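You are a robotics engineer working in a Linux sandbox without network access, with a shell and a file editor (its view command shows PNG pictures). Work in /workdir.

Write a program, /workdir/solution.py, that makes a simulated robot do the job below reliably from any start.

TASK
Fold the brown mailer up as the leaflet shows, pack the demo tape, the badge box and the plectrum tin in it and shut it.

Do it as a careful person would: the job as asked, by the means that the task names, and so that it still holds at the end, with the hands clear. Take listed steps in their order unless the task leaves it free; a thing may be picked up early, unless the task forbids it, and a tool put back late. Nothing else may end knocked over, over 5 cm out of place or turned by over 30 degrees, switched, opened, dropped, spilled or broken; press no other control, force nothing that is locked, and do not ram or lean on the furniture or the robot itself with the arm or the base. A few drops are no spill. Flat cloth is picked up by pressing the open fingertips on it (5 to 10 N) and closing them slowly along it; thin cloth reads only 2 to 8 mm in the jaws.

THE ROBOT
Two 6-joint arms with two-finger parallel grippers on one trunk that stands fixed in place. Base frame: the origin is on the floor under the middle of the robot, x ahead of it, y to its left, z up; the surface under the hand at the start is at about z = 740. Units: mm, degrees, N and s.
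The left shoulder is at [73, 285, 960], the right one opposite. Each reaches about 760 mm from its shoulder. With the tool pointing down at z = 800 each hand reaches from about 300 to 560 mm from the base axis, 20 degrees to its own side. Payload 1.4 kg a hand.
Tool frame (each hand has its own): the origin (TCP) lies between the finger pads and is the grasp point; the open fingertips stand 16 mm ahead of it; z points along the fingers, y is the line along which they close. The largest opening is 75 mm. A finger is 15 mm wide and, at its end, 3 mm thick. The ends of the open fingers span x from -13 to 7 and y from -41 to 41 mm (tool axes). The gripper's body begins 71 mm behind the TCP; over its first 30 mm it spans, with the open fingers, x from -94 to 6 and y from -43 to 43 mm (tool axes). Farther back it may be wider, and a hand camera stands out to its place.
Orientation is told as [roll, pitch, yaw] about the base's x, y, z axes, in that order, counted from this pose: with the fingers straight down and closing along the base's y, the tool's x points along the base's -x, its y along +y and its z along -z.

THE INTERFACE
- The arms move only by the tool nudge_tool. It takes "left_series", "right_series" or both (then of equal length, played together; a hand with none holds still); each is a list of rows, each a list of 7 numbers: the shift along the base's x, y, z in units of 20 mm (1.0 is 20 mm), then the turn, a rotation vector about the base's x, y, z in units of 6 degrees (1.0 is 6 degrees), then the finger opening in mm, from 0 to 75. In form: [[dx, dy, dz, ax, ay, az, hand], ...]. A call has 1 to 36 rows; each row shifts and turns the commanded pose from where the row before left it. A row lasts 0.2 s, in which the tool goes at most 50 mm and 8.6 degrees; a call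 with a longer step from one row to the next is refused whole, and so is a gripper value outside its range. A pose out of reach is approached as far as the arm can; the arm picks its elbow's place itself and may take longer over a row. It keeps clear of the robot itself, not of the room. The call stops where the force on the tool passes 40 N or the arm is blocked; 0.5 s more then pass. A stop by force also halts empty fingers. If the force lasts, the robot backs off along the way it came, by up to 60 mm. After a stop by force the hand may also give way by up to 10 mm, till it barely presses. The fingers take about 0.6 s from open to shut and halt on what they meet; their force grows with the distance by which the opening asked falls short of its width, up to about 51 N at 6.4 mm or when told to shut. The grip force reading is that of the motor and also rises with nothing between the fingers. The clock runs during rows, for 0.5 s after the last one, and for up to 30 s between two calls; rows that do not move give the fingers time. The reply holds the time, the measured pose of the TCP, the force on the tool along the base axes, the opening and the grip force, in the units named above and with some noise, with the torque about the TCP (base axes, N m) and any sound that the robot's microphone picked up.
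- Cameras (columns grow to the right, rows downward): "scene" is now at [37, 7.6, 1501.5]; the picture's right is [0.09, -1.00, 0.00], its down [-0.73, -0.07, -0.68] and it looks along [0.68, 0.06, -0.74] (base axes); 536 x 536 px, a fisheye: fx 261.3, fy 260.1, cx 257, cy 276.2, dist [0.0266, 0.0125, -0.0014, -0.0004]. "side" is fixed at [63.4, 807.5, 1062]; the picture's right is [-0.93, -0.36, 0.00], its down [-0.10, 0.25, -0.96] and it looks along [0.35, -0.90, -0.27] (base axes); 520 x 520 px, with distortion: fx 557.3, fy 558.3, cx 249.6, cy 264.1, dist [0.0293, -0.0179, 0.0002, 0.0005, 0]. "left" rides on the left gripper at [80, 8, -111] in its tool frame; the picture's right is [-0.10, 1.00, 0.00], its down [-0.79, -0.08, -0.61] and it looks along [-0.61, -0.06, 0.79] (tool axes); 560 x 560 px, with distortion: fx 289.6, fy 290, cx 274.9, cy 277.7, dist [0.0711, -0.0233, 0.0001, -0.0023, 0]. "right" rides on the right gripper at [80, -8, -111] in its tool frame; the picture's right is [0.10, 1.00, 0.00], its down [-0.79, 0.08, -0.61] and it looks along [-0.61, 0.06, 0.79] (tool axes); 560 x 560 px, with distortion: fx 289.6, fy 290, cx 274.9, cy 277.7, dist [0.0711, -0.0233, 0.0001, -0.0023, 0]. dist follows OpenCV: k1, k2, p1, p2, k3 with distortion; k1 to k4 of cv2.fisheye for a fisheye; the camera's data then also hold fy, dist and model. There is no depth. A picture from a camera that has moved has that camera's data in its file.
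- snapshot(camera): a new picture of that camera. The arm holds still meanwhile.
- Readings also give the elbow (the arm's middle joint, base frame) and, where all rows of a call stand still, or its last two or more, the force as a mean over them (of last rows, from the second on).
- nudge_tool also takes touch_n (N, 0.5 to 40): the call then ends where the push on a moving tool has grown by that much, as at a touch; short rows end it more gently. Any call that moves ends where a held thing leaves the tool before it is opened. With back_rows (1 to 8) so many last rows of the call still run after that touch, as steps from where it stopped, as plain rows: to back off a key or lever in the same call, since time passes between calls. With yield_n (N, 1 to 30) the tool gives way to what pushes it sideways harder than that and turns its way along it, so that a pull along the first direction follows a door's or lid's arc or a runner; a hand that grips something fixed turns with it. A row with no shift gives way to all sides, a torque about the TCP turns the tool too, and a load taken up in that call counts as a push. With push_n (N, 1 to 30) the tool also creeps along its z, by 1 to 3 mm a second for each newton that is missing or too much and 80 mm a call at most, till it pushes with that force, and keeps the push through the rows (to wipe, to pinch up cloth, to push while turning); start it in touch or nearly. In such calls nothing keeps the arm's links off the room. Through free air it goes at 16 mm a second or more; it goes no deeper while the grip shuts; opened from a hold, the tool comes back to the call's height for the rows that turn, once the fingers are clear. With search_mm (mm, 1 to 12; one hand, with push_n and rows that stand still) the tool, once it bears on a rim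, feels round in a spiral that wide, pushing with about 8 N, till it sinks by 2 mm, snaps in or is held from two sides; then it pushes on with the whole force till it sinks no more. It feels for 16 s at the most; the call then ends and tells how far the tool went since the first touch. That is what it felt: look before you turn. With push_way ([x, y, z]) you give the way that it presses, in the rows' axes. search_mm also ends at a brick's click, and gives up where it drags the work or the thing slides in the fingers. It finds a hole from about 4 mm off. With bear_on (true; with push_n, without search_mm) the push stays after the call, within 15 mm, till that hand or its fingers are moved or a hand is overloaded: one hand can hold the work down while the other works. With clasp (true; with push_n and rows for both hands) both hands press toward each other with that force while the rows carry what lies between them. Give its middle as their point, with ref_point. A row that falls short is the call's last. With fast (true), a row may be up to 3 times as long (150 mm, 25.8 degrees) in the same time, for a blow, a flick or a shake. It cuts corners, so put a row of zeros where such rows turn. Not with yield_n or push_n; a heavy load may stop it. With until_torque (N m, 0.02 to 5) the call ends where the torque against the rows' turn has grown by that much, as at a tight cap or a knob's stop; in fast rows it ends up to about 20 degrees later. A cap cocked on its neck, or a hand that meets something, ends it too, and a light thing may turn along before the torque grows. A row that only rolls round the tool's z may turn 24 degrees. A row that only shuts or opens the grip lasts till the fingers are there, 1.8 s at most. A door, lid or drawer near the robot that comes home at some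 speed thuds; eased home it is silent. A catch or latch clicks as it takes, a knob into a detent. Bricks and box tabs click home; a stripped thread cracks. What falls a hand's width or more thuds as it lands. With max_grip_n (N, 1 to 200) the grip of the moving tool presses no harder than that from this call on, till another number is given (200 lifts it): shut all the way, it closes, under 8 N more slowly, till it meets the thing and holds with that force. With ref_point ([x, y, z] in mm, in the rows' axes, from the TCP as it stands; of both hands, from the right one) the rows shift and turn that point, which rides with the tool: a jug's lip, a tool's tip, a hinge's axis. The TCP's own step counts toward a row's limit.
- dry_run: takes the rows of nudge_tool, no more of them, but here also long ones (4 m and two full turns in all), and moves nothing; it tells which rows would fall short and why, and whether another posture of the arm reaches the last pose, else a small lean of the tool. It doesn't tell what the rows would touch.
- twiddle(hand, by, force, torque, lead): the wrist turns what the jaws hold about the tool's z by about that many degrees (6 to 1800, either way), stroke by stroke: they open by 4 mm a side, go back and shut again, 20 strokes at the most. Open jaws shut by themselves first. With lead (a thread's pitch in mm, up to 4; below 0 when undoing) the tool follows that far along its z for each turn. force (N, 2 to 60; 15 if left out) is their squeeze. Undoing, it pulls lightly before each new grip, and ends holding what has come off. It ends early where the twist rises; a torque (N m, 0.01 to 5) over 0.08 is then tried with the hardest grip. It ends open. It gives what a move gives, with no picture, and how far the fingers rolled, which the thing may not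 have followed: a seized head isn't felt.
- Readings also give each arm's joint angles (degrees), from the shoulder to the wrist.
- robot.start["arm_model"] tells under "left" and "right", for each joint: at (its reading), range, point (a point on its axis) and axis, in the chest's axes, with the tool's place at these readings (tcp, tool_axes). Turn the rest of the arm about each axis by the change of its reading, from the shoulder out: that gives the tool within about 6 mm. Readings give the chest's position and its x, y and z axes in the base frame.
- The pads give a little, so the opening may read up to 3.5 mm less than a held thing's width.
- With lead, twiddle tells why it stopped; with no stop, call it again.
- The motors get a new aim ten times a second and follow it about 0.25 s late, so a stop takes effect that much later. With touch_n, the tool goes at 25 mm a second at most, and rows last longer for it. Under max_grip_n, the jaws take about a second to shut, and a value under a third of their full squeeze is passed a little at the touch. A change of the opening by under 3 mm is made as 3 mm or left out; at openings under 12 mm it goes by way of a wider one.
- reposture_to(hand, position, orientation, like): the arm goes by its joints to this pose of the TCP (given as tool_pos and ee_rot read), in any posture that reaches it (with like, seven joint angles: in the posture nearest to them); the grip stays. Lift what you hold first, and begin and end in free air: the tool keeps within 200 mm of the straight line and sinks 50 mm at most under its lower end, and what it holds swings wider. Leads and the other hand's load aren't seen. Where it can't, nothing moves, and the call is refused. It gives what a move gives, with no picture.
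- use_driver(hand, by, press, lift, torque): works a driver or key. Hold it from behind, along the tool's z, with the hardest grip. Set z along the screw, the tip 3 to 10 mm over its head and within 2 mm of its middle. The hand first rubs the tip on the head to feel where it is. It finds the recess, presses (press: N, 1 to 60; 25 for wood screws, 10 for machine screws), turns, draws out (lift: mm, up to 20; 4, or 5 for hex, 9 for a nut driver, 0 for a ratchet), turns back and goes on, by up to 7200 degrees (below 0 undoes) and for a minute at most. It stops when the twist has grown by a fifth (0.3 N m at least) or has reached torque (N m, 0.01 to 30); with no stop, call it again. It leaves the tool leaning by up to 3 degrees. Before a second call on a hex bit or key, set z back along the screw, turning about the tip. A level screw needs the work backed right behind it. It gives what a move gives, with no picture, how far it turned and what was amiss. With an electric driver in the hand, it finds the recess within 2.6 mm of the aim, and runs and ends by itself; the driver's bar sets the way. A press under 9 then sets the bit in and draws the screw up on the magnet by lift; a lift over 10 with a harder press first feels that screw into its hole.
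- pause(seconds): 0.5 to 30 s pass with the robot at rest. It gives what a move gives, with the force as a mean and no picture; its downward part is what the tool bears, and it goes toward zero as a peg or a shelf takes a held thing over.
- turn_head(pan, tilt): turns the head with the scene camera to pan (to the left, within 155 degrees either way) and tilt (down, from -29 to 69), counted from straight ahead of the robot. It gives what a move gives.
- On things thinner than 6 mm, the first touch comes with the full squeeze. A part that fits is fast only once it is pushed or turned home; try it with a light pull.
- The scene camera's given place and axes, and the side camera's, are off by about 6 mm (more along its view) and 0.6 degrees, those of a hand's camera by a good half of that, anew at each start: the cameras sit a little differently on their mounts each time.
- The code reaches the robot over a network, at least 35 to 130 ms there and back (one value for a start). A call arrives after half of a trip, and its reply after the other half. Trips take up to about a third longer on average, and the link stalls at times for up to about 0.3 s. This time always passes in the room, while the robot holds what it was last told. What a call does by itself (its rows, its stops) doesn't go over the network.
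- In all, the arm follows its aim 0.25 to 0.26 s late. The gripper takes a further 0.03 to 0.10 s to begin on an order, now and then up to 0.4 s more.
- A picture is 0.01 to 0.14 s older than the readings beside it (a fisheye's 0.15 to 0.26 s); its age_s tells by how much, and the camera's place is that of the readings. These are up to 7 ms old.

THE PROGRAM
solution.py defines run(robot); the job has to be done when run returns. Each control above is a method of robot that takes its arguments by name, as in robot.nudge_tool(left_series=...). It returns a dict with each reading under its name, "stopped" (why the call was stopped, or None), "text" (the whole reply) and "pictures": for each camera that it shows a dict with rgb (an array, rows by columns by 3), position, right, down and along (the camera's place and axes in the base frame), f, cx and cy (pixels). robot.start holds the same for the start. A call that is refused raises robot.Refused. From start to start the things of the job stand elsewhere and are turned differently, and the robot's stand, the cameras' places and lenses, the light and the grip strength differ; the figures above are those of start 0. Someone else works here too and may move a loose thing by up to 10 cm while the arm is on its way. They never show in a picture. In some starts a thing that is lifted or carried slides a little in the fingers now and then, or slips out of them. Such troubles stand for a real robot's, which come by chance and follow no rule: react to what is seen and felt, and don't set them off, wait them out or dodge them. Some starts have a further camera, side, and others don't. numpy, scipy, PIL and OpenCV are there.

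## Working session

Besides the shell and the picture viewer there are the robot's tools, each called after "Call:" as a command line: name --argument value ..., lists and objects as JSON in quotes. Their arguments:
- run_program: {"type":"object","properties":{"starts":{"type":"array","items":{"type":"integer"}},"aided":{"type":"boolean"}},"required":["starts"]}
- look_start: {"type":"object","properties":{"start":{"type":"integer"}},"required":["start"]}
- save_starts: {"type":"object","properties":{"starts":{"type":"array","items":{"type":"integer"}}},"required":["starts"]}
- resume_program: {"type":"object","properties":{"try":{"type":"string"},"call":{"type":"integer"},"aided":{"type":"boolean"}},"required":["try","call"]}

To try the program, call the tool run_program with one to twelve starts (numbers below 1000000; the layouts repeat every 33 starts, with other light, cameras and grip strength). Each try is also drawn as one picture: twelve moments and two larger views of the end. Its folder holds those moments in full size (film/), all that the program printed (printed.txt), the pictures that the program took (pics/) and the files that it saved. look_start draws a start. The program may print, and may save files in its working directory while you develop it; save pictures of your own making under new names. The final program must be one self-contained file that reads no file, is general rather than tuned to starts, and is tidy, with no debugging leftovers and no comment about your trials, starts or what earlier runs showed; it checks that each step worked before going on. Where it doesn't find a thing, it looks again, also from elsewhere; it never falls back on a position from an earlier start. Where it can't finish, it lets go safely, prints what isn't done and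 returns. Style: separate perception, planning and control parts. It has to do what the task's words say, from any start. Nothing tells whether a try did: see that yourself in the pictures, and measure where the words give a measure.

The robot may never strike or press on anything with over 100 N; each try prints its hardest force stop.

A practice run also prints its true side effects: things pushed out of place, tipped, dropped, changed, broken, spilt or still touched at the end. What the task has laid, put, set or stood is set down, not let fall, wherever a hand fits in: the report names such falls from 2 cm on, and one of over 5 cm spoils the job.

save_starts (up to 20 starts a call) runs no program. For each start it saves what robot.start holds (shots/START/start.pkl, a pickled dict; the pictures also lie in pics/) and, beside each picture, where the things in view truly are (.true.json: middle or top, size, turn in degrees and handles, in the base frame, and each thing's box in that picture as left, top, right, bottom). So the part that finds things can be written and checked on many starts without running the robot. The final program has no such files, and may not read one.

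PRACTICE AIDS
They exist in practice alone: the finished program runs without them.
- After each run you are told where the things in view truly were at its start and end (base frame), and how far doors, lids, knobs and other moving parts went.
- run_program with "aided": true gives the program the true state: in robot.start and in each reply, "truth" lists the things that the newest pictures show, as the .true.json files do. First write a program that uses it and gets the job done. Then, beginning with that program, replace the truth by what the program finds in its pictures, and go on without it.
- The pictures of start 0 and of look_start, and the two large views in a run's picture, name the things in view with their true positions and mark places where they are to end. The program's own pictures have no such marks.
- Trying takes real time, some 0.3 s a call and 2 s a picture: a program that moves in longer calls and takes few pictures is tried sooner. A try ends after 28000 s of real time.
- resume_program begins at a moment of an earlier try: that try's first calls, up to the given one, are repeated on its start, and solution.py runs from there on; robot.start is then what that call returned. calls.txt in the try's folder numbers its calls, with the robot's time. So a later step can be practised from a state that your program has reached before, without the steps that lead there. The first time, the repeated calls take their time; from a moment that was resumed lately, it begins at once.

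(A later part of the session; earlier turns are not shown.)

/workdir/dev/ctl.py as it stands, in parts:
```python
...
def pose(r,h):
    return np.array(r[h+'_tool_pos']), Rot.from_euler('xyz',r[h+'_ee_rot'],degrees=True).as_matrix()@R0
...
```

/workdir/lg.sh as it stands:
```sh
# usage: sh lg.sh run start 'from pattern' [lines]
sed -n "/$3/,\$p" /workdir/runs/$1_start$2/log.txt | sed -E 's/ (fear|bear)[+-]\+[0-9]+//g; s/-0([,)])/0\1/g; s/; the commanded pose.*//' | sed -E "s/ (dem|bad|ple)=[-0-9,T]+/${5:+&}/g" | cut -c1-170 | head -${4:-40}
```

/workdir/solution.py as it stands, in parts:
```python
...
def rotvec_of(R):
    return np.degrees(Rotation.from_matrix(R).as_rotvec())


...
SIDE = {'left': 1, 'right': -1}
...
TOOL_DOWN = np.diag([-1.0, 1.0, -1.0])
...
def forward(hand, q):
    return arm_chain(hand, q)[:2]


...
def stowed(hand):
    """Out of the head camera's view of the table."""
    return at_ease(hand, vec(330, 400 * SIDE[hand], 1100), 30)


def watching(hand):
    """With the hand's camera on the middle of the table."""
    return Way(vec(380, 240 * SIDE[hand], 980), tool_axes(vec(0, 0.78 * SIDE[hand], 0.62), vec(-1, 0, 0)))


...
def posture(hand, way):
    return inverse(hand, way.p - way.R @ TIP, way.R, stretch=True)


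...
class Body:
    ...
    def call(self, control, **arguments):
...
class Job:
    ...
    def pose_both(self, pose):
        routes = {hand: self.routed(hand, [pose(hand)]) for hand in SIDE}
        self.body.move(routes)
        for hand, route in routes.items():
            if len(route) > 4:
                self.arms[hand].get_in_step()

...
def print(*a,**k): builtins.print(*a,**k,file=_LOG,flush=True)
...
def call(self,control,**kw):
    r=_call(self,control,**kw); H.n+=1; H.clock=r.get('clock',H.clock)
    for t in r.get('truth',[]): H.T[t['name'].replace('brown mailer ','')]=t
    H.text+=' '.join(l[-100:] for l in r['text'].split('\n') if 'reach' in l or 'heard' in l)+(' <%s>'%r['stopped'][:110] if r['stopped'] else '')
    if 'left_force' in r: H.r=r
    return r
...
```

```bash
cd /workdir && sh lg.sh 095 22 'find the' 200 | grep -v ITEM | sed -n '1,4p;/^== .* fold the front/,/^== .* fold the back/p' | cut -c1-200; grep -h 'arm can' runs/09[45]*/log.txt | sed 's/.*arm can//' | cut -c1-150 | head -20
```

```text
== 0 find the mailer sim 0 real 0
2 pose_both @=387,-36,-126 
59 CAL 10 [ 8.8 -2.3  0. ] left [-0.   0.1  0.2 -3.7 -0.8 -1.3] [-2.8 -0.7  0.5] right [-0.2  0.1  0.1  0.8  0.1  1.5] [14.  -1.  -2.9]
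== 59 make room for it sim 89 real 136 edge 194
== 108 fold the front wall sim 175 real 247
109 approach l(-60,-88,1) F(-1,1,11) e(1,0,0) r(0,0,0) w0.0 r(3,258,0) F(1,-1,10) e(1,-3,-1) r(0,0,0) w0.0  
110 shove l(-92,-98,1) F(1,3,7) e(-13,-5,-1) r(-1,3,0) w0.0 r(4,247,0) F(-3,3,6) e(3,-6,-2) r(-1,0,0) w0.0 @=365,34,-142 
111 shove l(-101,-100,1) F(5,-2,5) e(-10,4,0) r(1,2,0) w0.0 r(18,235,0) F(-3,-1,8) e(17,-4,-2) r(-1,-3,0) w0.0 @=349,78,-156 
112 shove l(-104,-99,1) F(3,-2,6) e(-15,9,0) r(2,3,0) w0.0 r(30,231,0) F(-5,0,6) e(17,0,-1) r(0,-3,0) w0.0 @=348,76,-170 
113 shove l(-104,-100,1) F(-1,1,3) e(-30,18,0) r(3,6,0) w0.0 r(29,232,0) F(-1,-2,8) e(32,0,-2) r(0,-6,0) w0.0  
114 leave l(-75,-117,90) F(0,1,0) e(1,1,-1) r(0,0,0) w0.0 r(2,229,91) F(0,1,-2) e(2,-2,0) r(0,0,0) w0.0 @=348,75,-169 
115 pose_both l(-63,-160,233) F(0,1,-1) e(-8,-1,-5) r(0,3,0) w0.0 r(38,311,238) F(-2,1,1) e(1,0,-1) r(0,0,0) w0.0  
118 SURVEY 605/641=0.94 0.1s d (1,0,-1)  
119 approach l(60,-90,1) F(-1,0,11) e(1,-1,0) r(0,0,0) w0.0 r(4,261,0) F(-1,0,10) e(2,-1,-2) r(0,0,0) w0.0  
120 shove l(50,-98,1) F(4,2,7) e(-6,-2,0) r(-1,2,0) w0.0 r(11,253,0) F(-5,-1,5) e(15,-1,-2) r(0,-3,0) w0.0 @=358,99,-177 
121 shove r(11,254,0) F(0,-2,8) e(30,-1,-2) r(0,-6,0) w0.0  
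122 leave l(56,-98,91) F(0,0,-1) e(0,-2,-1) r(0,0,0) w0.0 r(-17,254,91) F(0,0,-1) e(2,-1,-1) r(0,-1,0) w0.0  
123 pose_both l(-30,-144,231) F(1,1,0) e(-9,-2,-8) r(-1,2,0) w0.0 r(5,339,238) F(-2,1,0) e(1,2,-1) r(0,0,0) w0.0  
126 SURVEY 629/634=0.99 0.1s d (0,0,0)  
127 attempt r(-28,9,1) F(0,0,1) e(2,1,0) r(0,0,0) w0.0  
128 attempt r(-28,8,3) F(0,1,1) e(2,-1,2) r(-1,0,0) w0.0   <stopped in row 6 (right hand): the arm was blocked
129 attempt r(-25,12,-5) F(1,3,21) e(5,4,-7) r(2,-2,0) w0.0  
132 GLANCE 315/358=0.88 0.1s d (0,-1,0)  
133 approach l(29,-106,86) F(-2,0,1) e(0,0,0) r(0,0,0) w74.3  
134 catch l(30,-127,-2) F(0,-7,2) e(1,2,1) r(1,0,1) w74.9  
135 lift l(27,-88,42) F(1,0,-1) e(-2,29,3) r(6,1,-1) w74.3 front=7 
136 start_over l(29,-129,48) F(-1,1,-2) e(0,1,0) r(1,0,0) w74.3  
137 catch l(30,-125,-1) F(1,-6,1) e(1,4,1) r(1,0,0) w74.9 front=8 
138 lift l(30,-107,39) F(0,-5,-1) e(1,10,1) r(2,0,0) w74.7 front=42 
139 start_over l(31,-143,11) F(0,1,0) e(2,1,0) r(1,0,0) w74.3 front=18 
140 fold l(31,-119,3) F(-1,-1,-2) e(2,-2,-1) r(0,0,0) w0.0  
141 fold l(30,-60,55) F(0,-4,-1) e(1,0,0) r(0,0,0) w0.0 front=89 
142 fold l(29,-17,37) F(0,-4,6) e(-1,-4,2) r(0,0,0) w0.0 front=138 fear+=-5 fear-=-5 
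143 fold l(29,-9,25) F(0,-8,17) e(-1,-2,0) r(0,0,0) w0.0 front=152 fear+=-45 fear-=-45 
145 leave l(31,-95,92) F(-1,1,0) e(1,-1,0) r(0,0,0) w0.0 front=91 fear+=-38 fear-=-38 
146 lift_off r(-26,15,100) F(1,0,-2) e(5,7,-9) r(2,-1,0) w0.0  
147 pose_both l(-30,-145,232) F(2,0,-1) e(-9,-3,-7) r(-1,2,0) w0.0 r(7,345,228) F(2,-1,0) e(3,8,-11) r(3,-1,0) w0.0  
150 SURVEY 687/697=0.99 0.2s d (0,-1,0) front+1 fear+-5 fear--0  
== 150 fold the back wall sim 259 real 383
: row 14 (row 14: joint 4 at its end (1 is at the shoulder); short by 9.0 mm and 3.0 degrees)
: row 2 (row 2: joint 4 at its end (1 is at the shoulder); short by 5.0 mm and 3.0 degrees)
: row 18 (row 18: joint 4 at its end (1 is at the shoulder); short by 8.0 mm and 3.0 degrees)
: row 21 (row 21: the arm would meet the robot's body; short by 8.0 mm and 4.0 degrees)
: row 21 (row 21: the arm would meet the robot's body; short by 7.0 mm and 3.0 degrees)
: row 21 (row 21: the arm would meet the robot's body; short by 6.0 mm and 3.0 degrees)
: row 21 (row 21: the arm would meet the robot's body; short by 6.0 mm and 3.0 degrees)
: row 21 (row 21: the arm would meet the robot's body; short by 6.0 mm and 3.0 degrees)
```

```bash
cd /workdir && cat src/a_geometry.py | sed -n 1,175p; for f in runs/0{79,86,94,95}_start*/log.txt; do echo -n "${f#runs/} " | sed 's/.log.txt//'; grep CAL $f | tail -1 | cut -d' ' -f2- ; done | cut -c1-170
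```

```text
"""Fold the brown mailer, pack the demo tape, the badge box and the plectrum tin in it, and shut it.

The file has five parts: geometry, perception, planning, control and the job itself.
Lengths are in mm, angles in degrees, forces in N and torques in N m, all in the base frame
unless a name says otherwise.
"""
import copy
import itertools
import math
import re
from contextlib import contextmanager, suppress
from dataclasses import dataclass, field, replace
from functools import partial

import cv2
import numpy as np
from scipy.spatial import cKDTree
from scipy.spatial.distance import cdist
from scipy.spatial.transform import Rotation

# ======================================================================================
# Geometry: rotations, the arms, the mailer and the things to pack
# ======================================================================================


def vec(*values):
    return np.array(values, float)


def unit(v):
    return np.asarray(v, float) / np.linalg.norm(v)


def cos_sin(angle):
    return math.cos(math.radians(angle)), math.sin(math.radians(angle))


def wrap(angle, period=360):
    return (angle + period / 2) % period - period / 2


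def heading(v):
    return math.degrees(math.atan2(v[1], v[0]))


def rotation(rotvec):
    """Matrix of a rotation vector given in degrees."""
    return cv2.Rodrigues(np.radians(np.asarray(rotvec, float)))[0]


def rotvec_of(R):
    return np.degrees(Rotation.from_matrix(R).as_rotvec())


def rot_x(angle):
    return rotation((angle, 0, 0))


def rot_y(angle):
    return rotation((0, angle, 0))


def rot_z(angle):
    return rotation((0, 0, angle))


ZERO = vec(0, 0, 0)
UP = vec(0, 0, 1)
TABLE = 740.0
STAND_FRONT, STAND_TOP = 152, 839

SIDE = {'left': 1, 'right': -1}
OTHER = {'left': 'right', 'right': 'left'}
TOOL_DOWN = np.diag([-1.0, 1.0, -1.0])
TIP = vec(0, 0, 16)
EYE = vec(80, 0, -111) - TIP
WRIST_TO_TCP = vec(44, 0, 166.3)
JOINT_RANGE = np.array([[-148, 173], [-88, 118], [14, 175], [-88, 88], [2, 178], [-118, 118]], float)


def shoulder(hand):
    return vec(60, 300 * SIDE[hand], 960)


def arm_chain(hand, q):
    """Pose of the TCP at joint angles q, with a point on each joint's axis and that axis."""
    s = SIDE[hand]
    R = rot_z(-s * q[0])
    points, axes = [shoulder(hand)], [-s * UP]
    for link, angle in zip(((20, 0, 0), (0, 0, 264), (-60, 0, 245)), q[1:4]):
        points.append(points[-1] + R @ link)
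        axes.append(R[:, 1])
        R = R @ rot_y(angle)
    wrist = points[-1] + 74 * R[:, 2]
    axes.append(-s * R[:, 0])
    R = R @ rot_x(-s * q[4])
    axes.append(R[:, 1])
    R = R @ rot_y(q[5]) @ rot_x(90 * s)
    return wrist + R @ WRIST_TO_TCP, R, np.array(points + [wrist, wrist]), np.array(axes)


def forward(hand, q):
    return arm_chain(hand, q)[:2]


def inverse(hand, p, R, stretch=False):
    """Joint angles that put the TCP at a pose. Out of reach: None, or with stretch the straight arm's."""
    s = SIDE[hand]
    wrist = p - R @ WRIST_TO_TCP - shoulder(hand)
    swing = heading(wrist)
    local = rot_z(-swing) @ R
    z = local[:, 2]
    pitch = math.degrees(math.atan2(z[0], z[2])) % 360
    side_tilt = math.degrees(math.atan2(math.hypot(z[0], z[2]), -s * z[1]))
    rest = (rot_y(pitch) @ rot_x(-s * side_tilt)).T @ local @ rot_x(-90 * s)
    c, n = cos_sin(pitch)
    out, up = math.hypot(wrist[0], wrist[1]) - 20 - 74 * n, wrist[2] - 74 * c
    upper, fore = 264, math.hypot(60, 245)
    bend = (out ** 2 + up ** 2 - upper ** 2 - fore ** 2) / (2 * upper * fore)
    if abs(bend) > 1 and not stretch:
        return None
    bend = math.acos(max(-1, min(bend, 1)))
    lift = math.degrees(math.atan2(out, up) - math.atan2(fore * math.sin(bend), upper + fore * math.cos(bend)))
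    elbow = math.degrees(bend + math.atan2(60, 245))
    return vec(-s * swing, lift, elbow, pitch - lift - elbow, side_tilt, heading((rest[0, 0], rest[0, 2])))


def reach_margin(hand, tip, R):
    """Degrees left to the nearest joint limit with the fingertips at a pose; negative out of reach."""
    q = inverse(hand, tip - R @ TIP, R)
    return -99 if q is None else min((q - JOINT_RANGE[:, 0]).min(), (JOINT_RANGE[:, 1] - q).min())


def joint_torques(hand, q, force, torque=ZERO, point=ZERO):
    """Joint torques with which a point of the tool exerts a force and a torque."""
    p, R, points, axes = arm_chain(hand, q)
    return np.cross(axes, p + R @ point - points) @ force / 1000 + axes @ torque


def weight_torques(hand, q):
    """Torques that the arm's own weight puts on its joints."""
    _, R, points, axes = arm_chain(hand, q)
    centres = np.vstack([(points[1:4] + points[2:5]) / 2, points[4] + 70 * R[:, 2]])
    carried = np.array([[1, 1, 1, 1], [1, 1, 1, 1], [0, 1, 1, 1], [0, 0, 1, 1], [0, 0, 0, 1], [0, 0, 0, 1]])
    weights = carried * vec(1.4, 1.0, 0.5, 1.0) * 9.81
    levers = np.cross(centres[None] - points[:, None], -UP) / 1000
    return np.einsum('jk,jkc,jc->j', weights, levers, axes)


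FINGER_BALLS = np.array([[0, 2, 10, 7], [-8, 4, -6, 13], [-18, 7, -26, 21], [-12, 10, -48, 20], [-50, 7, -48, 20],
                         [-80, 5, -56, 14]], float)
HAND_BALLS = np.array([[-15, 25, -72, 24], [-15, -25, -72, 24], [-72, 25, -72, 24], [-72, -25, -72, 24],
                       [-44, 0, -110, 36], [-44, 0, -150, 36], [-44, 0, -180, 38], [20, 0, -124, 10],
                       [50, 0, -124, 10], [88, 0, -122, 24]], float)


def hand_balls(p, R, opening):
    """Balls (x, y, z, radius) that fill a hand with its TCP at this pose."""
    finger = FINGER_BALLS + (0, opening / 2, 0, 0)
    balls = np.vstack([finger, finger * (1, -1, 1, 1), HAND_BALLS])
    balls[:, :3] = p + balls[:, :3] @ R.T
    return balls


def arm_balls(hand, q, opening):
    """Balls that fill an arm, from the fingertips to the shoulder."""
    p, R, points, axes = arm_chain(hand, q)
    motor = points[4] + np.outer((45, 85), SIDE[hand] * axes[4])
    links = np.vstack([np.linspace(points[3], points[2], 6), np.linspace(points[2], points[1], 6)])
    return np.vstack([hand_balls(p, R, opening), np.c_[motor, np.full(2, 38)], np.c_[links, np.full(12, 48)]])


def tool_axes(back, camera):
    """Tool orientation with the wrist toward `back` from the fingertips and the camera toward `camera`."""
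    z = -unit(back)
079_start0 CAL 7 [-0.4 -1.7  0. ] left [-0.   0.3  0.4  1.4 -0.1  2.8] [10.6  1.  -0.3] right [ 0.2  0.2 -0.2  0.7  1.   2.5] [ 4.6 -2.4 -1.8]
079_start1 CAL 9 [4.9 0.3 0. ] left [ 0.1 -0.3  0.2 -1.3  1.  -1.1] [-0.8 -2.1 -3.4] right [-0.1  0.2  0.1  0.9 -1.1 -1.8] [10.8  0.4 -2.7]
079_start10 CAL 8 [ 2.9 -1.6  0. ] left [-0.1  0.5 -0.2  0.9 -0.7 -0.7] [ 8.1 -1.7  0.1] right [ 0.1  0.4 -0.2 -1.  -0.1  0.6] [ 0.6 -0.  -2.3]
079_start11 CAL 7 [ 3.2 -5.4  0. ] left [ 0.2 -0.2  0.4  2.   0.9  4.4] [12.8 -2.6 -1.2] right [ 0.3 -0.   0.6 -0.7  1.9 -2.7] [ 1.6  0.1 -1.2]
079_start5 CAL 12 [-0.4 -7.6  0. ] left [ 0.1  0.  -0.2  2.9 -1.7  3. ] [12.6  0.2 -4.6] right [ 0.4  0.1 -0.2 -0.1  2.1 -1.6] [-0.6 -2.1 -0.1]
079_start6 CAL 16 [-2.4 -1.   0. ] left [-0.6  0.1 -0.1  2.7 -1.7  0.3] [ 9.1 -0.4 -5.2] right [-0.6  0.3 -0.1  1.7 -2.4 -3.3] [ 8.  -1.  -1.5]
079_start7 CAL 8 [-0.8  0.3  0. ] left [-0.2  0.   0.3  1.9  0.5  1. ] [ 8.6 -0.4 -2. ] right [-0.   0.1 -0.1  0.9 -0.6  1.1] [ 4.4 -1.  -2.1]
079_start8 CAL 6 [-6.  -0.9  0. ] left [ 0.   0.1 -0.4  1.5 -0.1  1.9] [-0.2  1.6 -2. ] right [-0.2  0.2  0.3  4.3 -0.2  2.6] [15.4 -3.  -0.6]
086_start10 CAL 9 [ 2.7 -1.4  0. ] left [-0.   0.5 -0.4  1.  -0.6 -0.6] [ 7.9 -1.1 -0.6] right [ 0.1  0.4 -0.2 -1.  -0.2  0.7] [ 0.8 -0.6 -2.2]
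086_start12 CAL 7 [-1.6 -3.   0. ] left [ 0.4  0.  -0.3  0.4  0.5  3.8] [ 1.4 -0.  -2. ] right [ 0.3  0.1 -0.4  3.6  1.2 -0.6] [12.5 -1.4 -6.3]
086_start13 CAL 7 [1.7 1.4 0. ] left [ 0.1 -0.1  0.2 -0.2  1.5  3. ] [ 1.5  0.7 -2.7] right [ 0.   0.   0.1  0.9 -0.6  3.1] [ 9.7 -2.1 -2.7]
086_start14 CAL 10 [4.4 5.3 0. ] left [-0.   0.  -0.1 -0.   1.3 -1.9] [ 3.8  0.5 -1.5] right [-0.2 -0.1  0.1  0.4 -2.1  2.4] [ 9.6 -3.1 -3.9]
086_start15 CAL 5 [ 2.  -2.8  0. ] left [-0.1  0.2 -0.1  0.8 -0.1  3.9] [ 5.3  0.7 -1.7] right [-0.   0.1  0.2  1.4 -0.1 -1.1] [10.2 -2.1 -0. ]
086_start16 CAL 6 [ 0.7 -6.   0. ] left [ 0.5  0.1 -0.1 -1.3  0.4  1. ] [-2.9 -1.6 -0. ] right [ 0.3  0.1 -0.1  2.6  1.7 -3.2] [10.   0.3 -3.4]
086_start17 CAL 8 [ 6.2 -0.1  0. ] left [0.2 0.3 0.1 2.  1.2 0.5] [13.8 -0.8 -4.2] right [ 0.4 -0.1 -0.2 -2.1  1.3  1.5] [-1.9 -1.6 -0.3]
086_start18 CAL 6 [ 0.3 -0.1  0. ] left [ 0.   0.2 -0.  -1.2  0.3  0.2] [-2.6 -0.5 -0.2] right [-0.3  0.3 -0.4  3.1 -0.8 -0.9] [13.  -1.4 -2.9]
086_start19 086_start6 CAL 15 [-2.5 -0.9  0. ] left [-0.6  0.1 -0.2  2.8 -1.7  0.3] [ 9.1 -0.4 -5.4] right [-0.6  0.3  0.   1.6 -2.4 -3.3] [ 8.1 -1.1 -1.1]
086_start7 CAL 7 [-1.   0.5  0. ] left [-0.1  0.   0.4  1.8  0.5  1.2] [ 8.5  0.  -2.1] right [ 0.   0.1 -0.1  0.9 -0.6  1.1] [ 4.5 -1.5 -1.9]
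086_start9 CAL 7 [ 5.1 -1.4  0. ] left [-0.   0.  -0.  -0.5  0.1  0.4] [ 3.7 -0.8 -0. ] right [-0.2  0.4 -0.4  2.5 -0.3 -2.7] [12.9 -1.2 -3.5]
094_start10 CAL 9 [ 2.7 -1.6  0. ] left [-0.   0.5 -0.4  0.9 -0.6 -0.6] [ 7.9 -1.1 -0.5] right [ 0.1  0.4 -0.3 -1.  -0.1  0.7] [ 0.8 -0.6 -2.5]
094_start12 CAL 7 [-1.6 -3.   0. ] left [ 0.4  0.  -0.3  0.4  0.5  3.9] [ 1.4 -0.3 -1.7] right [ 0.3  0.1 -0.3  3.7  1.3 -0.7] [12.5 -1.1 -5.9]
094_start13 CAL 8 [1.8 1.2 0. ] left [ 0.1  0.   0.1 -0.1  1.5  3. ] [ 1.3  0.6 -3. ] right [ 0.   0.   0.2  0.8 -0.6  3. ] [ 9.9 -1.9 -2.5]
094_start15 CAL 13 [ 1.7 -2.9  0. ] left [-0.   0.3 -0.2  1.  -0.1  4.1] [ 5.7  0.6 -1.4] right [ 0.   0.   0.2  1.4 -0.  -1.3] [10.  -2.   0.2]
094_start17 CAL 8 [ 5.8 -0.   0. ] left [0.2 0.2 0.3 1.9 1.2 0.5] [13.9 -1.1 -4.2] right [ 0.4 -0.1 -0.1 -2.2  1.2  1.6] [-1.8 -1.4 -0.2]
094_start19 CAL 8 [8.1 4.8 0. ] left [-0.1 -0.  -0.4 -0.2  0.6 -4.2] [ 4.  -0.2 -2.7] right [-0.2  0.2  0.  -1.3 -2.6 -0.6] [ 5.1 -1.9 -2.2]
094_start20 095_start17 CAL 8 [6.2 0.7 0. ] left [0.2 0.2 0.2 1.9 1.2 0.4] [13.8 -0.7 -3.8] right [ 0.5 -0.1 -0.1 -2.2  1.2  1.6] [-1.5 -1.  -0.2]
095_start19 CAL 8 [8.8 4.7 0. ] left [-0.2 -0.  -0.4 -0.2  0.6 -4.2] [ 4.6 -0.4 -2.5] right [-0.2  0.3  0.  -1.3 -2.7 -0.7] [ 5.5 -2.1 -1.6]
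095_start20 CAL 9 [ 1.4 -1.1  0. ] left [-0.1  0.   0.  -0.1 -0.8  0.2] [ 1.4 -0.6 -4.6] right [-0.3 -0.2  0.3  2.4 -0.3  1.1] [12.1 -1.1 -4.2]
095_start21 CAL 8 [-2.9 -0.8  0. ] left [-0.7 -0.2 -0.3  4.5 -2.5  0.6] [15.6  2.7 -6.6] right [-0.4  0.3 -0.1  0.5 -1.6  2.8] [ 0.9 -4.3 -1.6]
095_start22 CAL 10 [ 8.8 -2.3  0. ] left [-0.   0.1  0.2 -3.7 -0.8 -1.3] [-2.8 -0.7  0.5] right [-0.2  0.1  0.1  0.8  0.1  1.5] [14.  -1.  -2.9]
095_start23 CAL 10 [ 2.2 -8.   0. ] left [-0.4 -0.   0.1  0.2 -3.2  2. ] [ 6.7  0.2 -1.3] right [-0.2  0.2  0.2  0.9  1.1 -4.4] [ 5.4 -1.  -1.2]
095_start24 CAL 11 [ 6.3 -0.4  0. ] left [-0.3  0.2  0.  -0.4 -1.5 -0.9] [ 6.1  0.7 -0.8] right [-0.2  0.2 -0.1 -0.6 -1.   2.9] [ 5.  -2.6 -0.8]
095_start25 CAL 7 [3.2 1.  0. ] left [ 0.9  0.2 -0.2 -4.1  3.8 -1.2] [-12.5  -3.5  -0. ] right [ 0.3  0.2 -0.1  5.   0.9  0.6] [24.2  1.5 -2.8]
```

```bash
cd /workdir && ls runs/095_start22 | head; sed -n '167p;183p' runs/095_start22/calls.txt | cut -c1-400; grep -rhi 'out of reach' runs/*/printed.txt runs/*/log.txt 2>/dev/null | grep -v 'Starting\|GIVING' | cut -c1-420 | awk 'length>150' | sort -u | head -5; grep -rh 'commanded pose' runs/*/printed.txt runs/*/log.txt | sed 's/.*stopped/stopped/' | cut -c1-400 | sed -E 's/[0-9]+/N/g' | sort | uniq -c | sort -rn | head -8
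```

```text
calls.txt
film
film.png
log.txt
looks.pkl
pics
printed.txt
solution.py
steps.pkl
167 294.2 s nudge_tool
183 325.5 s nudge_tool
1 l [404.8  31.  820.7] F [0.2, -0.1, 0.7] w 0.0 err [ 3.  -0.7  6.2] [-0.4 -0.7  0.7]  ["right hand out of reach, approached as far as the arm can: row 11 (row 11: the arm would meet the robot's body; short by 17.0 mm and 2.0 degrees)"]
1 r [224.6 -67.6 824.3] F [0.5, 0.1, 0.8] w 0.0 err [ 10.8 -11.8  11.2] [ 0.4  2.  -0.6]  ["right hand out of reach, approached as far as the arm can: row 11 (row 11: the arm would meet the robot's body; short by 17.0 mm and 2.0 degrees)"]
2 l [404.3  31.  797.4] F [0.2, -0.4, 1.5] w 0.0 err [ 2.5 -0.7 27.9] [-0.2 -0.4  0.6]  ["right hand out of reach, approached as far as the arm can: row 1 (row 1: the arm would meet the robot's body; short by 23.0 mm and 0.0 degrees)"]
2 r [224.5 -67.6 824.3] F [-0.5, 0.7, 1.2] w 0.0 err [ 10.7 -11.8  56.2] [ 0.4  2.  -0.6]  ["right hand out of reach, approached as far as the arm can: row 1 (row 1: the arm would meet the robot's body; short by 23.0 mm and 0.0 degrees)"]
4 l [403.8  31.2 787.2] F [0.1, -0.1, 1.2] w 0.0 err [ 2.  -0.5 27.7] [-0.2 -0.4  0.6]  ["right hand out of reach, approached as far as the arm can: row 1 (row 1: the arm would meet the robot's body; short by 10.0 mm and 0.0 degrees)"]
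     13 stopped in row N (left hand): the held thing left the tool; the commanded pose is now the measured one>
      7 stopped in row N (right hand): the arm was blocked; the commanded pose is now the measured one>
      7 stopped in row N (left hand): the arm was blocked; the commanded pose is now the measured one>
      5 stopped in row N (right hand): the held thing left the tool; the commanded pose is now the measured one>
      5 stopped in row N (left hand): the force on the tool passed its limit at N N (the readings are from after the stop); the commanded pose is now the measured one.
      5 stopped in row N (left hand): the arm was blocked; the commanded pose is now the measured one.
      4 stopped in row N (left hand): the held thing left the tool; the commanded pose is now the measured one 
      3 stopped in row N (right hand): the held thing left the tool; the commanded pose is now the measured one.
```

```bash
cd /workdir && cat tools/lib.py | head -30; sh lg.sh 095 17 'fold the front' 40 | grep -B6 -A3 Starting | cut -c1-220; sh lg.sh 095 21 'fold the front' 40 | grep -B6 -A3 Starting | cut -c1-220; sh lg.sh 095 17 'turn the right' 50 | grep -B8 -A9 Starting | cut -c1-200
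```

```text
import glob,pickle,json,time,sys
for f_ in sorted(glob.glob('/workdir/src/[a-e]_*.py')): exec(compile(open(f_).read(),f_,'exec'))
np.set_printoptions(precision=2,suppress=True,linewidth=200)
def loadpic(f):
    d=json.load(open(f[:-4]+'.json')); d['rgb']=cv2.imread(f)[:,:,::-1].copy(); return d
def save(f,im): cv2.imwrite(f,np.ascontiguousarray(np.clip(im,0,255).astype(np.uint8)[:,:,::-1]))
def overlay(cam,m,S=1,label=''):
    im=cv2.resize(np.clip(cam.rgb*(200/np.percentile(cam.bright,95)),0,255).astype(np.uint8),None,fx=S,fy=S); o,l,w=RIM.outline(m,cam)
    if len(o):
        px=cam.project(RIM.carried(m,o,l)); f,g=card_edges(cam,px,w,3); g&=abs(((f-px)*w).sum(1))<1.2
        for p,k in zip(px,g): cv2.circle(im,tuple(np.int32((p+.5)*S)),1,(0,255,0) if k else (255,0,255),-1)
    cv2.putText(im,str(label),(4,16),0,.55,(255,255,0),1); return im
def grid(ims,cols,size=440,f='/workdir/tmp/m.png'):
    ims=[cv2.resize(i,(size,size),interpolation=cv2.INTER_AREA) for i in ims]; ims+=[0*ims[0]]*(-len(ims)%cols)
    save(f,np.vstack([np.hstack(ims[k:k+cols]) for k in range(0,len(ims),cols)]))
def pose_of(r,h): return vec(*r[h+'_tool_pos']), Rotation.from_euler('xyz',r[h+'_ee_rot'],degrees=True).as_matrix()@TOOL_DOWN
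== 108 fold the front wall sim 174 real 258
109 approach l(64,-89,-1) F(1,0,10) e(2,-1,-2) r(0,0,0) w0.0 r(0,262,2) F(2,0,11) e(1,0,0) r(0,0,0) w0.0  
110 shove l(77,-117,0) F(-1,2,8) e(12,-19,-2) r(-4,-2,0) w0.0 r(10,250,1) F(-5,3,7) e(1,-2,0) r(-1,0,0) w0.0 @=409,57,-167 
111 shove l(80,-120,1) F(-2,0,0) e(6,3,-1) r(-4,-2,-3) w0.0 r(10,247,6) F(2,0,0) e(-27,17,4) r(0,1,-3) w0.0 @=389,78,-169  <stopped in row 4 (left hand): the force on the
Starting over: stopped in row 4 (left hand): the force on the tool passed its limit at 40 N (the readings are from after the stop)
112 back_out l(80,-117,61) F(1,-1,0) e(0,1,0) r(0,0,0) w0.0  
113 back_out r(17,252,61) F(0,-1,0) e(2,4,-5) r(0,-1,0) w0.0  
114 pose_both l(-16,-160,238) F(1,0,-1) e(0,1,-1) r(0,0,0) w0.0 r(75,314,231) F(-2,1,0) e(-1,4,-7) r(0,0,0) w0.0  
113 shove l(-291,90,-4) F(-3,-11,14) e(-3,-61,-6) r(-12,-1,3) w0.0 r(40,230,0) F(-6,3,7) e(8,-5,-1) r(-1,-2,0) w0.0 @=256,42,-139 
114 leave l(-289,149,87) F(1,0,-1) e(-1,-2,-4) r(-1,1,0) w0.0 r(34,234,90) F(-1,-1,-1) e(2,-1,-2) r(0,0,0) w0.0  
118 SURVEY 516/547=0.94 0.3s d (0,1,0)  
119 approach l(-198,-2,-1) F(0,0,9) e(2,-2,-2) r(0,0,0) w0.0 r(3,260,-1) F(0,1,9) e(3,-1,-2) r(0,0,0) w0.0  
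120 shove l(-228,23,0) F(3,-3,7) e(-1,-2,-2) r(0,1,0) w0.0 r(-3,258,0) F(3,-1,7) e(-13,5,-1) r(1,3,0) w0.0 @=298,54,-143 
121 shove l(-254,55,-1) F(1,0,0) e(4,-17,-2) r(-2,-1,1) w0.0 r(-1,258,1) F(-1,1,1) e(-19,5,0) r(1,4,0) w0.0 @=313,71,-145  <stopped in row 6 (left hand): the force on the
Starting over: stopped in row 6 (left hand): the force on the tool passed its limit at 40 N (the readings are from after the stop)
122 back_out l(-239,39,51) F(-2,2,0) e(1,-1,-4) r(0,0,0) w0.0  
123 back_out r(7,257,60) F(-3,0,0) e(-2,1,0) r(0,1,0) w0.0  
127 SURVEY 595/624=0.95 0.3s d (-1,1,0)  
188 track l(25,-59,50) F(-1,-1,0) e(-1,-2,2) r(0,0,0) w2.4 front=86 @=362,0,-91 T1 
189 let_go l(28,-61,109) F(0,0,-1) e(2,-1,1) r(0,0,0) w50.2 @=362,0,-91 
193 SURVEY 740/840=0.88 0.2s d (-1,0,0)  
194 attempt l(-201,-24,2) F(0,1,1) e(-1,-3,0) r(0,0,0) w0.0 top-=0 inner-=0 
195 attempt l(-203,-24,-1) F(1,0,12) e(-3,-3,-2) r(0,1,0) w0.0  
197 GLANCE 511/552=0.93 0.1s d (0,1,0)  
198 approach r(108,-87,67) F(6,-3,15) e(-3,-7,16) r(-1,1,-1) w39.7 front=85 fear+=-42 
199 take r(113,-44,59) F(-1,1,0) e(-5,6,10) r(1,3,-2) w0.0 front=90 fear+=-9 top+=1 inner-=1 
Starting over: the right hand has no hold of the front ear.
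200 back_out l(-212,-28,61) F(0,0,0) e(0,-1,1) r(0,0,0) w0.0 inner-=0 
201 back_out r(125,-53,114) F(0,0,0) e(-3,-4,6) r(0,1,-1) w0.0 fear+=-10 
205 SURVEY 830/877=0.95 0.4s d (-1,1,0) fear+-0 bear+-1  
206 attempt l(-201,-23,2) F(0,0,0) e(-1,-2,0) r(0,0,0) w0.0  
207 attempt l(-205,-24,-1) F(1,1,12) e(-5,-3,-2) r(-1,1,0) w0.0  
209 GLANCE 552/593=0.93 0.1s d (0,1,0)  
210 approach r(117,-65,56) F(0,0,1) e(-2,-4,4) r(0,1,-1) w40.0  
211 take r(115,-51,52) F(1,-1,0) e(-3,-2,3) r(0,1,-1) w2.2 front=87 fear+=14 @=361,0,-91 
212 fold r(61,-43,54) F(0,2,0) e(3,-1,5) r(-1,-1,-1) w1.9 front=88 fear+=151 outer-=1 @=361,0,-91 T1 
```

```bash
cd /workdir && for f in runs/0{86,94,95}_start*/log.txt; do echo -n "${f#runs/} " | sed 's/.log.txt//'; awk '/^==.*fold the front/{s=1} /^==.*fold the back/{s=2} /^==.*turn the right/{s=3} /^==.*roll the left/{s=4} s==1&&/ leave .* r\(/&&/ l\(/{n++} s==1&&/ SURVEY.*fear/{match($0,/fear.*/); sv=substr($0,RSTART,24)} s<=2&&match($0,/fear\+=-?[0-9]+/){a=substr($0,RSTART,RLENGTH)} s<=2&&match($0,/fear-=-?[0-9]+/){b=substr($0,RSTART,RLENGTH)} s==3&&/ approach .*,-[0-9]+,[0-9]+\) F/{match($0,/F\([^)]*\) e\([^)]*\)/); o=o" | "substr($0,RSTART,RLENGTH)} END{print "shoves",n,a,b,sv,o}' $f; done | cut -c1-190
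```

```text
086_start10 shoves     
086_start12 shoves     
086_start13 shoves     
086_start14 shoves 2 fear+=-39 fear-=-39 fear+-2 fear--1    | F(0,-1,1) e(2,2,-0) | F(0,0,0) e(2,-1,0)
086_start15 shoves     
086_start16 shoves 2 fear+=-38 fear-=-38 fear+-2 fear-+0    | F(1,-1,0) e(1,-3,-1) | F(-0,0,1) e(-2,-4,1)
086_start17 shoves     
086_start18 shoves 2 fear+=-38 fear-=-38 fear+-0 fear--2    | F(-0,0,1) e(0,0,0) | F(-1,1,2) e(0,-2,-2)
086_start19 shoves     
086_start6 shoves 3 fear+=-37 fear-=-37 fear+-2 fear--0    | F(1,1,0) e(2,-4,-2) | F(-1,-1,1) e(-2,-1,-2)
086_start7 shoves 3 fear+=-37 fear-=-37 fear+-3 fear--2    | F(0,-0,1) e(0,0,-3) | F(-1,0,2) e(-1,-2,-1)
086_start9 shoves 3 fear+=-40 fear-=-40 fear+-2 fear--1    | F(0,0,0) e(-2,1,0) | F(-0,0,2) e(-1,-2,3)
094_start10 shoves 4 fear+=-36 fear-=-36 fear+-0 fear--5    | F(-0,-1,1) e(-1,-3,2) | F(-0,0,1) e(-0,-2,-0)
094_start12 shoves 3 fear+=-38 fear-=-38 fear+-3 fear--0    | F(1,-0,1) e(-1,3,2) | F(-0,0,-0) e(0,-2,0)
094_start13 shoves 2 fear+=-37 fear-=-37 fear++1 fear--3    | F(0,-1,1) e(1,1,-1) | F(-0,0,0) e(0,-1,-2)
094_start15 shoves 4 fear+=-38 fear-=-38 fear+-4 fear-+0    | F(0,0,1) e(0,-2,-0) | F(1,-1,0) e(-2,-2,-2)
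094_start17 shoves 2 fear+=-36 fear-=-36 fear+-5 fear--1    | F(0,1,1) e(2,-3,-2) | F(0,-0,1) e(-0,-0,-2)
094_start19 shoves 2 fear+=-38 fear-=-38 fear++1 fear--7    | F(0,-0,1) e(2,-4,-4) | F(-0,1,2) e(-0,-2,-3) | F(-1,1,-0) e(-0,-2,-4) | F(-0,0,1) e(1,-2,-5)
094_start20 shoves     
095_start17 shoves 2 fear+=-36 fear-=-36 fear+-4 fear--1    | F(6,-3,15) e(-3,-7,16) | F(-0,-0,1) e(-2,-4,4) | F(0,0,0) e(1,-1,2)
095_start19 shoves 2 fear+=-38 fear-=-38 fear++1 fear-+13    | F(-1,-0,-0) e(2,-1,-1) | F(0,0,1) e(0,-1,1)
095_start20 shoves 4 fear+=-38 fear-=-38 fear+-3 fear--2    | F(-1,0,2) e(1,0,-0) | F(-0,-0,2) e(1,0,-0)
095_start21 shoves 4 fear+=-29 fear-=-29 fear+-0 fear--1    | F(1,0,0) e(-0,-1,-0) | F(-1,-1,1) e(-2,-2,-1)
095_start22 shoves 3 fear+=-38 fear-=-38 fear+-5 fear--0    | F(-0,0,-0) e(1,-2,1) | F(-6,-3,14) e(2,-13,16)
095_start23 shoves 3 fear+=-37 fear-=-37 fear+-0 fear--0    | F(1,-0,1) e(-1,-1,-1) | F(0,0,-0) e(-1,-3,0)
095_start24 shoves 5 fear+=-37 fear-=-37 fear++1 fear-+0    | F(1,1,0) e(1,-1,-1) | F(-1,1,2) e(-1,-4,-3)
095_start25 shoves 2 fear+=-38 fear-=-38 fear++1 fear--2    | F(-0,-0,1) e(-0,-1,-3) | F(-1,1,0) e(-2,-3,-1)
```

```bash
cd /workdir && cat src/[a-e]_*.py > solution.py && cat >> solution.py <<'EOF'
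np.set_printoptions(precision=1,suppress=True,linewidth=200)
def run(robot):
    job=Job(robot); body=job.body
    job.pose_both(stowed)
    def res(h):
        a=job.arms[h]; p,R=forward(h,a.aim.q); return a.pose[0]-p, rotvec_of(a.pose[1]@R.T)
    job.pose_both(watching); print('ref',*res('left'),*res('right'))
    job.pose_both(stowed); print('ref',*res('left'),*res('right'))
    for k,shift in enumerate(((0,0,0),(1,1,1),(-1,-1,-1),(1,-1,0.3))):
        for h in SIDE:
            a=job.arms[h]
            if k: body.call('nudge_tool',**{h+'_series':[[*shift,0.5*k,0,-0.4,75]]})
            p,R=a.aim.command
            r=body.call('reposture_to',hand=h,position=p.tolist(),orientation=Rotation.from_matrix(R@TOOL_DOWN.T).as_euler('xyz',degrees=True).tolist())
            print(k,h,r['clock'],a.pose[0]-p,r['text'][:150] if k==0 else '')
        job.pose_both(watching); print(' w',*res('left'),*res('right'))
        job.pose_both(stowed); print(' s',*res('left'),*res('right'))
    print(posture('left',watching('left')),posture('left',stowed('left')))
EOF
```

```text
(no output)
```

Call:
run_program --starts '[22]' --aided true

```text
start 22: the program crashed; ended at 36 s after 20 calls; force stops 0; side effects: none; picture: runs/096_start22/film.png
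truly, at the start (base frame, mm): brown mailer middle [387.0, -36.0, 741.0], turned -126.0 degrees; demo tape middle [404.0, 284.0, 775.0], turned -107.0 degrees; brown mailer inside top [390.0, -39.0, 743.0], turned -126.0 degrees; badge box middle [303.0, -313.0, 749.0], turned -133.0 degrees; plectrum tin middle [455.0, -330.0, 748.0], turned 22.0 degrees; brown mailer right inner wall middle [265.0, -203.0, 741.0], turned to 0.0 degrees (shut 90.0, open 0.0); brown mailer right wall top middle [288.0, -171.0, 741.0], turned to 0.0 degrees (shut 90.0, open 0.0); brown mailer right back ear middle [394.0, -181.0, 741.0], turned to 0.0 degrees (shut 90.0, open 0.0); brown mailer right outer wall middle [311.0, -139.0, 741.0], turned to -0.0 degrees (shut 90.0, open 0.0); brown mailer right lid wing middle [472.0, -231.0, 741.0], turned to 0.0 degrees (shut 90.0, open 0.0); brown mailer right front ear middle [246.0, -73.0, 741.0], turned to -0.0 degrees (shut 90.0, open 0.0); brown mailer back wall middle [462.0, -91.0, 741.0], turned to -0.0 degrees (shut 90.0, open 0.0); brown mailer lid middle [536.0, -145.0, 741.0], turned to -0.0 degrees (shut 90.0, open 0.0); brown mailer front wall middle [312.0, 18.0, 741.0], turned to -0.0 degrees (shut 90.0, open 0.0); brown mailer tuck flap middle [606.0, -197.0, 741.0], turned to -0.0 degrees (shut 90.0, open 0.0); brown mailer left back ear middle [527.0, 1.0, 741.0], turned to 0.0 degrees (shut 90.0, open 0.0)
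truly, at the end (base frame, mm): brown mailer middle [387.0, -36.0, 741.0], turned -126.0 degrees; demo tape middle [404.0, 284.0, 775.0], turned -107.0 degrees; brown mailer inside top [390.0, -39.0, 743.0], turned -126.0 degrees; badge box middle [303.0, -313.0, 749.0], turned -133.0 degrees; plectrum tin middle [455.0, -330.0, 748.0], turned 22.0 degrees; brown mailer right inner wall middle [265.0, -203.0, 741.0], turned to 0.0 degrees (shut 90.0, open 0.0); brown mailer right lid wing middle [472.0, -231.0, 741.0], turned to 0.0 degrees (shut 90.0, open 0.0); brown mailer right wall top middle [288.0, -171.0, 741.0], turned to 0.0 degrees (shut 90.0, open 0.0); brown mailer right back ear middle [394.0, -181.0, 741.0], turned to 0.0 degrees (shut 90.0, open 0.0)
truly, parts that move: brown mailer right inner wall turns from 90 (shut) to 0 (open) degrees: 0 at the start, 0 to 0 on the way, 0 at the end; brown mailer right wall top turns from 90 (shut) to 0 (open) degrees: 0 at the start, 0 to 0 on the way, 0 at the end; brown mailer right back ear turns from 90 (shut) to 0 (open) degrees: 0 at the start, 0 to 0 on the way, 0 at the end; brown mailer right outer wall turns from 90 (shut) to 0 (open) degrees: -0 at the start, -0 to -0 on the way, -0 at the end; brown mailer right lid wing turns from 90 (shut) to 0 (open) degrees: 0 at the start, 0 to 0 on the way, 0 at the end; brown mailer right front ear turns from 90 (shut) to 0 (open) degrees: -0 at the start, -0 to -0 on the way, -0 at the end; brown mailer back wall turns from 90 (shut) to 0 (open) degrees: -0 at the start, -0 to -0 on the way, -0 at the end; brown mailer lid turns from 90 (shut) to 0 (open) degrees: -0 at the start, -0 to -0 on the way, -0 at the end
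ref [-0.7 -0.2 -1.3] [0.2 0.4 0.1] [-2.3 -0.3 -2.7] [-0.2  0.5 -0.1]
ref [-2.7 -0.9 -2.6] [ 0.   0.1 -0.2] [-0.7 -0.2  3.1] [-0.2 -0.6 -0.3]
0 left 9.3 [-0.9 -2.3 -3.9] clock: 9.3
left_tool_pos: [318.9, 399.4, 1118.8]
left_ee_rot: [0.5, -31.0, 20.5]
left_force: [-1.0, -1.1, -1.0]
left_ft_torque: [-0.01, 0.0, -0.05]
le
0 right 10.2 [-0.2  1.7 -3.4] clock: 10.2
left_tool_pos: [319.0, 399.3, 1118.9]
left_ee_rot: [0.5, -31.0, 20.4]
left_force: [-0.2, -0.3, -0.7]
left_ft_torque: [0.01, 0.02, -0.03]
l
 w [-1.2 -0.6 -1.4] [0.1 0.8 0. ] [-1.6 -0.  -2.3] [-0.2  0.5  0.1]
 s [-1.6 -0.4  1.3] [ 0.2 -0.1 -0.1] [-1.  -0.2  2.4] [-0.  -0.3 -0.1]
1 left 18.1 [0.4 1.9 1.2] 
1 right 19.9 [0.9 0.5 0.4] 
 w [-0.7  0.8 -1.4] [0.2 0.4 0.1] [-1.4  0.3 -2.7] [ 0.   0.6 -0. ]
 s [-1.1 -0.5  0.4] [-0.1 -0.1  0.2] [-1.   0.8  2. ] [ 0.  -0.2 -0. ]
2 left 27.9 [-0.9 -1.  -1.8] 
2 right 29.7 [-1.  -0.3 -1. ] 
 w [ 0.1  0.8 -1.2] [0.1 0.2 0.2] [-1.4  0.1 -1.3] [-0.2  0.6 -0.2]
 s [-0.8 -0.2  1.1] [ 0.2 -0.2  0.1] [-0.  -0.2  2.2] [-0.1 -0.2 -0.1]
Traceback (most recent call last):
  File "solution.py", line 2284, in run
    if k: body.call('nudge_tool',**{h+'_series':[[*shift,0.5*k,0,-0.4,75]]})
          ~~~~~~~~~^^^^^^^^^^^^^^^^^^^^^^^^^^^^^^^^^^^^^^^^^^^^^^^^^^^^^^^^^
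  File "solution.py", line 1690, in call
    raise Trouble(f'{control} was refused: {refusal}') from None
<run_path>.Trouble: nudge_tool was refused: row 1 steps farther than a row can; nothing moved
```

```bash
cd /workdir && cat runs/096_start22/printed.txt | cut -c1-260
```

```text
ref [-0.7 -0.2 -1.3] [0.2 0.4 0.1] [-2.3 -0.3 -2.7] [-0.2  0.5 -0.1]
ref [-2.7 -0.9 -2.6] [ 0.   0.1 -0.2] [-0.7 -0.2  3.1] [-0.2 -0.6 -0.3]
0 left 9.3 [-0.9 -2.3 -3.9] clock: 9.3
left_tool_pos: [318.9, 399.4, 1118.8]
left_ee_rot: [0.5, -31.0, 20.5]
left_force: [-1.0, -1.1, -1.0]
left_ft_torque: [-0.01, 0.0, -0.05]
le
0 right 10.2 [-0.2  1.7 -3.4] clock: 10.2
left_tool_pos: [319.0, 399.3, 1118.9]
left_ee_rot: [0.5, -31.0, 20.4]
left_force: [-0.2, -0.3, -0.7]
left_ft_torque: [0.01, 0.02, -0.03]
l
 w [-1.2 -0.6 -1.4] [0.1 0.8 0. ] [-1.6 -0.  -2.3] [-0.2  0.5  0.1]
 s [-1.6 -0.4  1.3] [ 0.2 -0.1 -0.1] [-1.  -0.2  2.4] [-0.  -0.3 -0.1]
1 left 18.1 [0.4 1.9 1.2] 
1 right 19.9 [0.9 0.5 0.4] 
 w [-0.7  0.8 -1.4] [0.2 0.4 0.1] [-1.4  0.3 -2.7] [ 0.   0.6 -0. ]
 s [-1.1 -0.5  0.4] [-0.1 -0.1  0.2] [-1.   0.8  2. ] [ 0.  -0.2 -0. ]
2 left 27.9 [-0.9 -1.  -1.8] 
2 right 29.7 [-1.  -0.3 -1. ] 
 w [ 0.1  0.8 -1.2] [0.1 0.2 0.2] [-1.4  0.1 -1.3] [-0.2  0.6 -0.2]
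 s [-0.8 -0.2  1.1] [ 0.2 -0.2  0.1] [-0.  -0.2  2.2] [-0.1 -0.2 -0.1]
Traceback (most recent call last):
  File "solution.py", line 2284, in run
    if k: body.call('nudge_tool',**{h+'_series':[[*shift,0.5*k,0,-0.4,75]]})
          ~~~~~~~~~^^^^^^^^^^^^^^^^^^^^^^^^^^^^^^^^^^^^^^^^^^^^^^^^^^^^^^^^^
  File "solution.py", line 1690, in call
    raise Trouble(f'{control} was refused: {refusal}') from None
<run_path>.Trouble: nudge_tool was refused: row 1 steps farther than a row can; nothing moved
```

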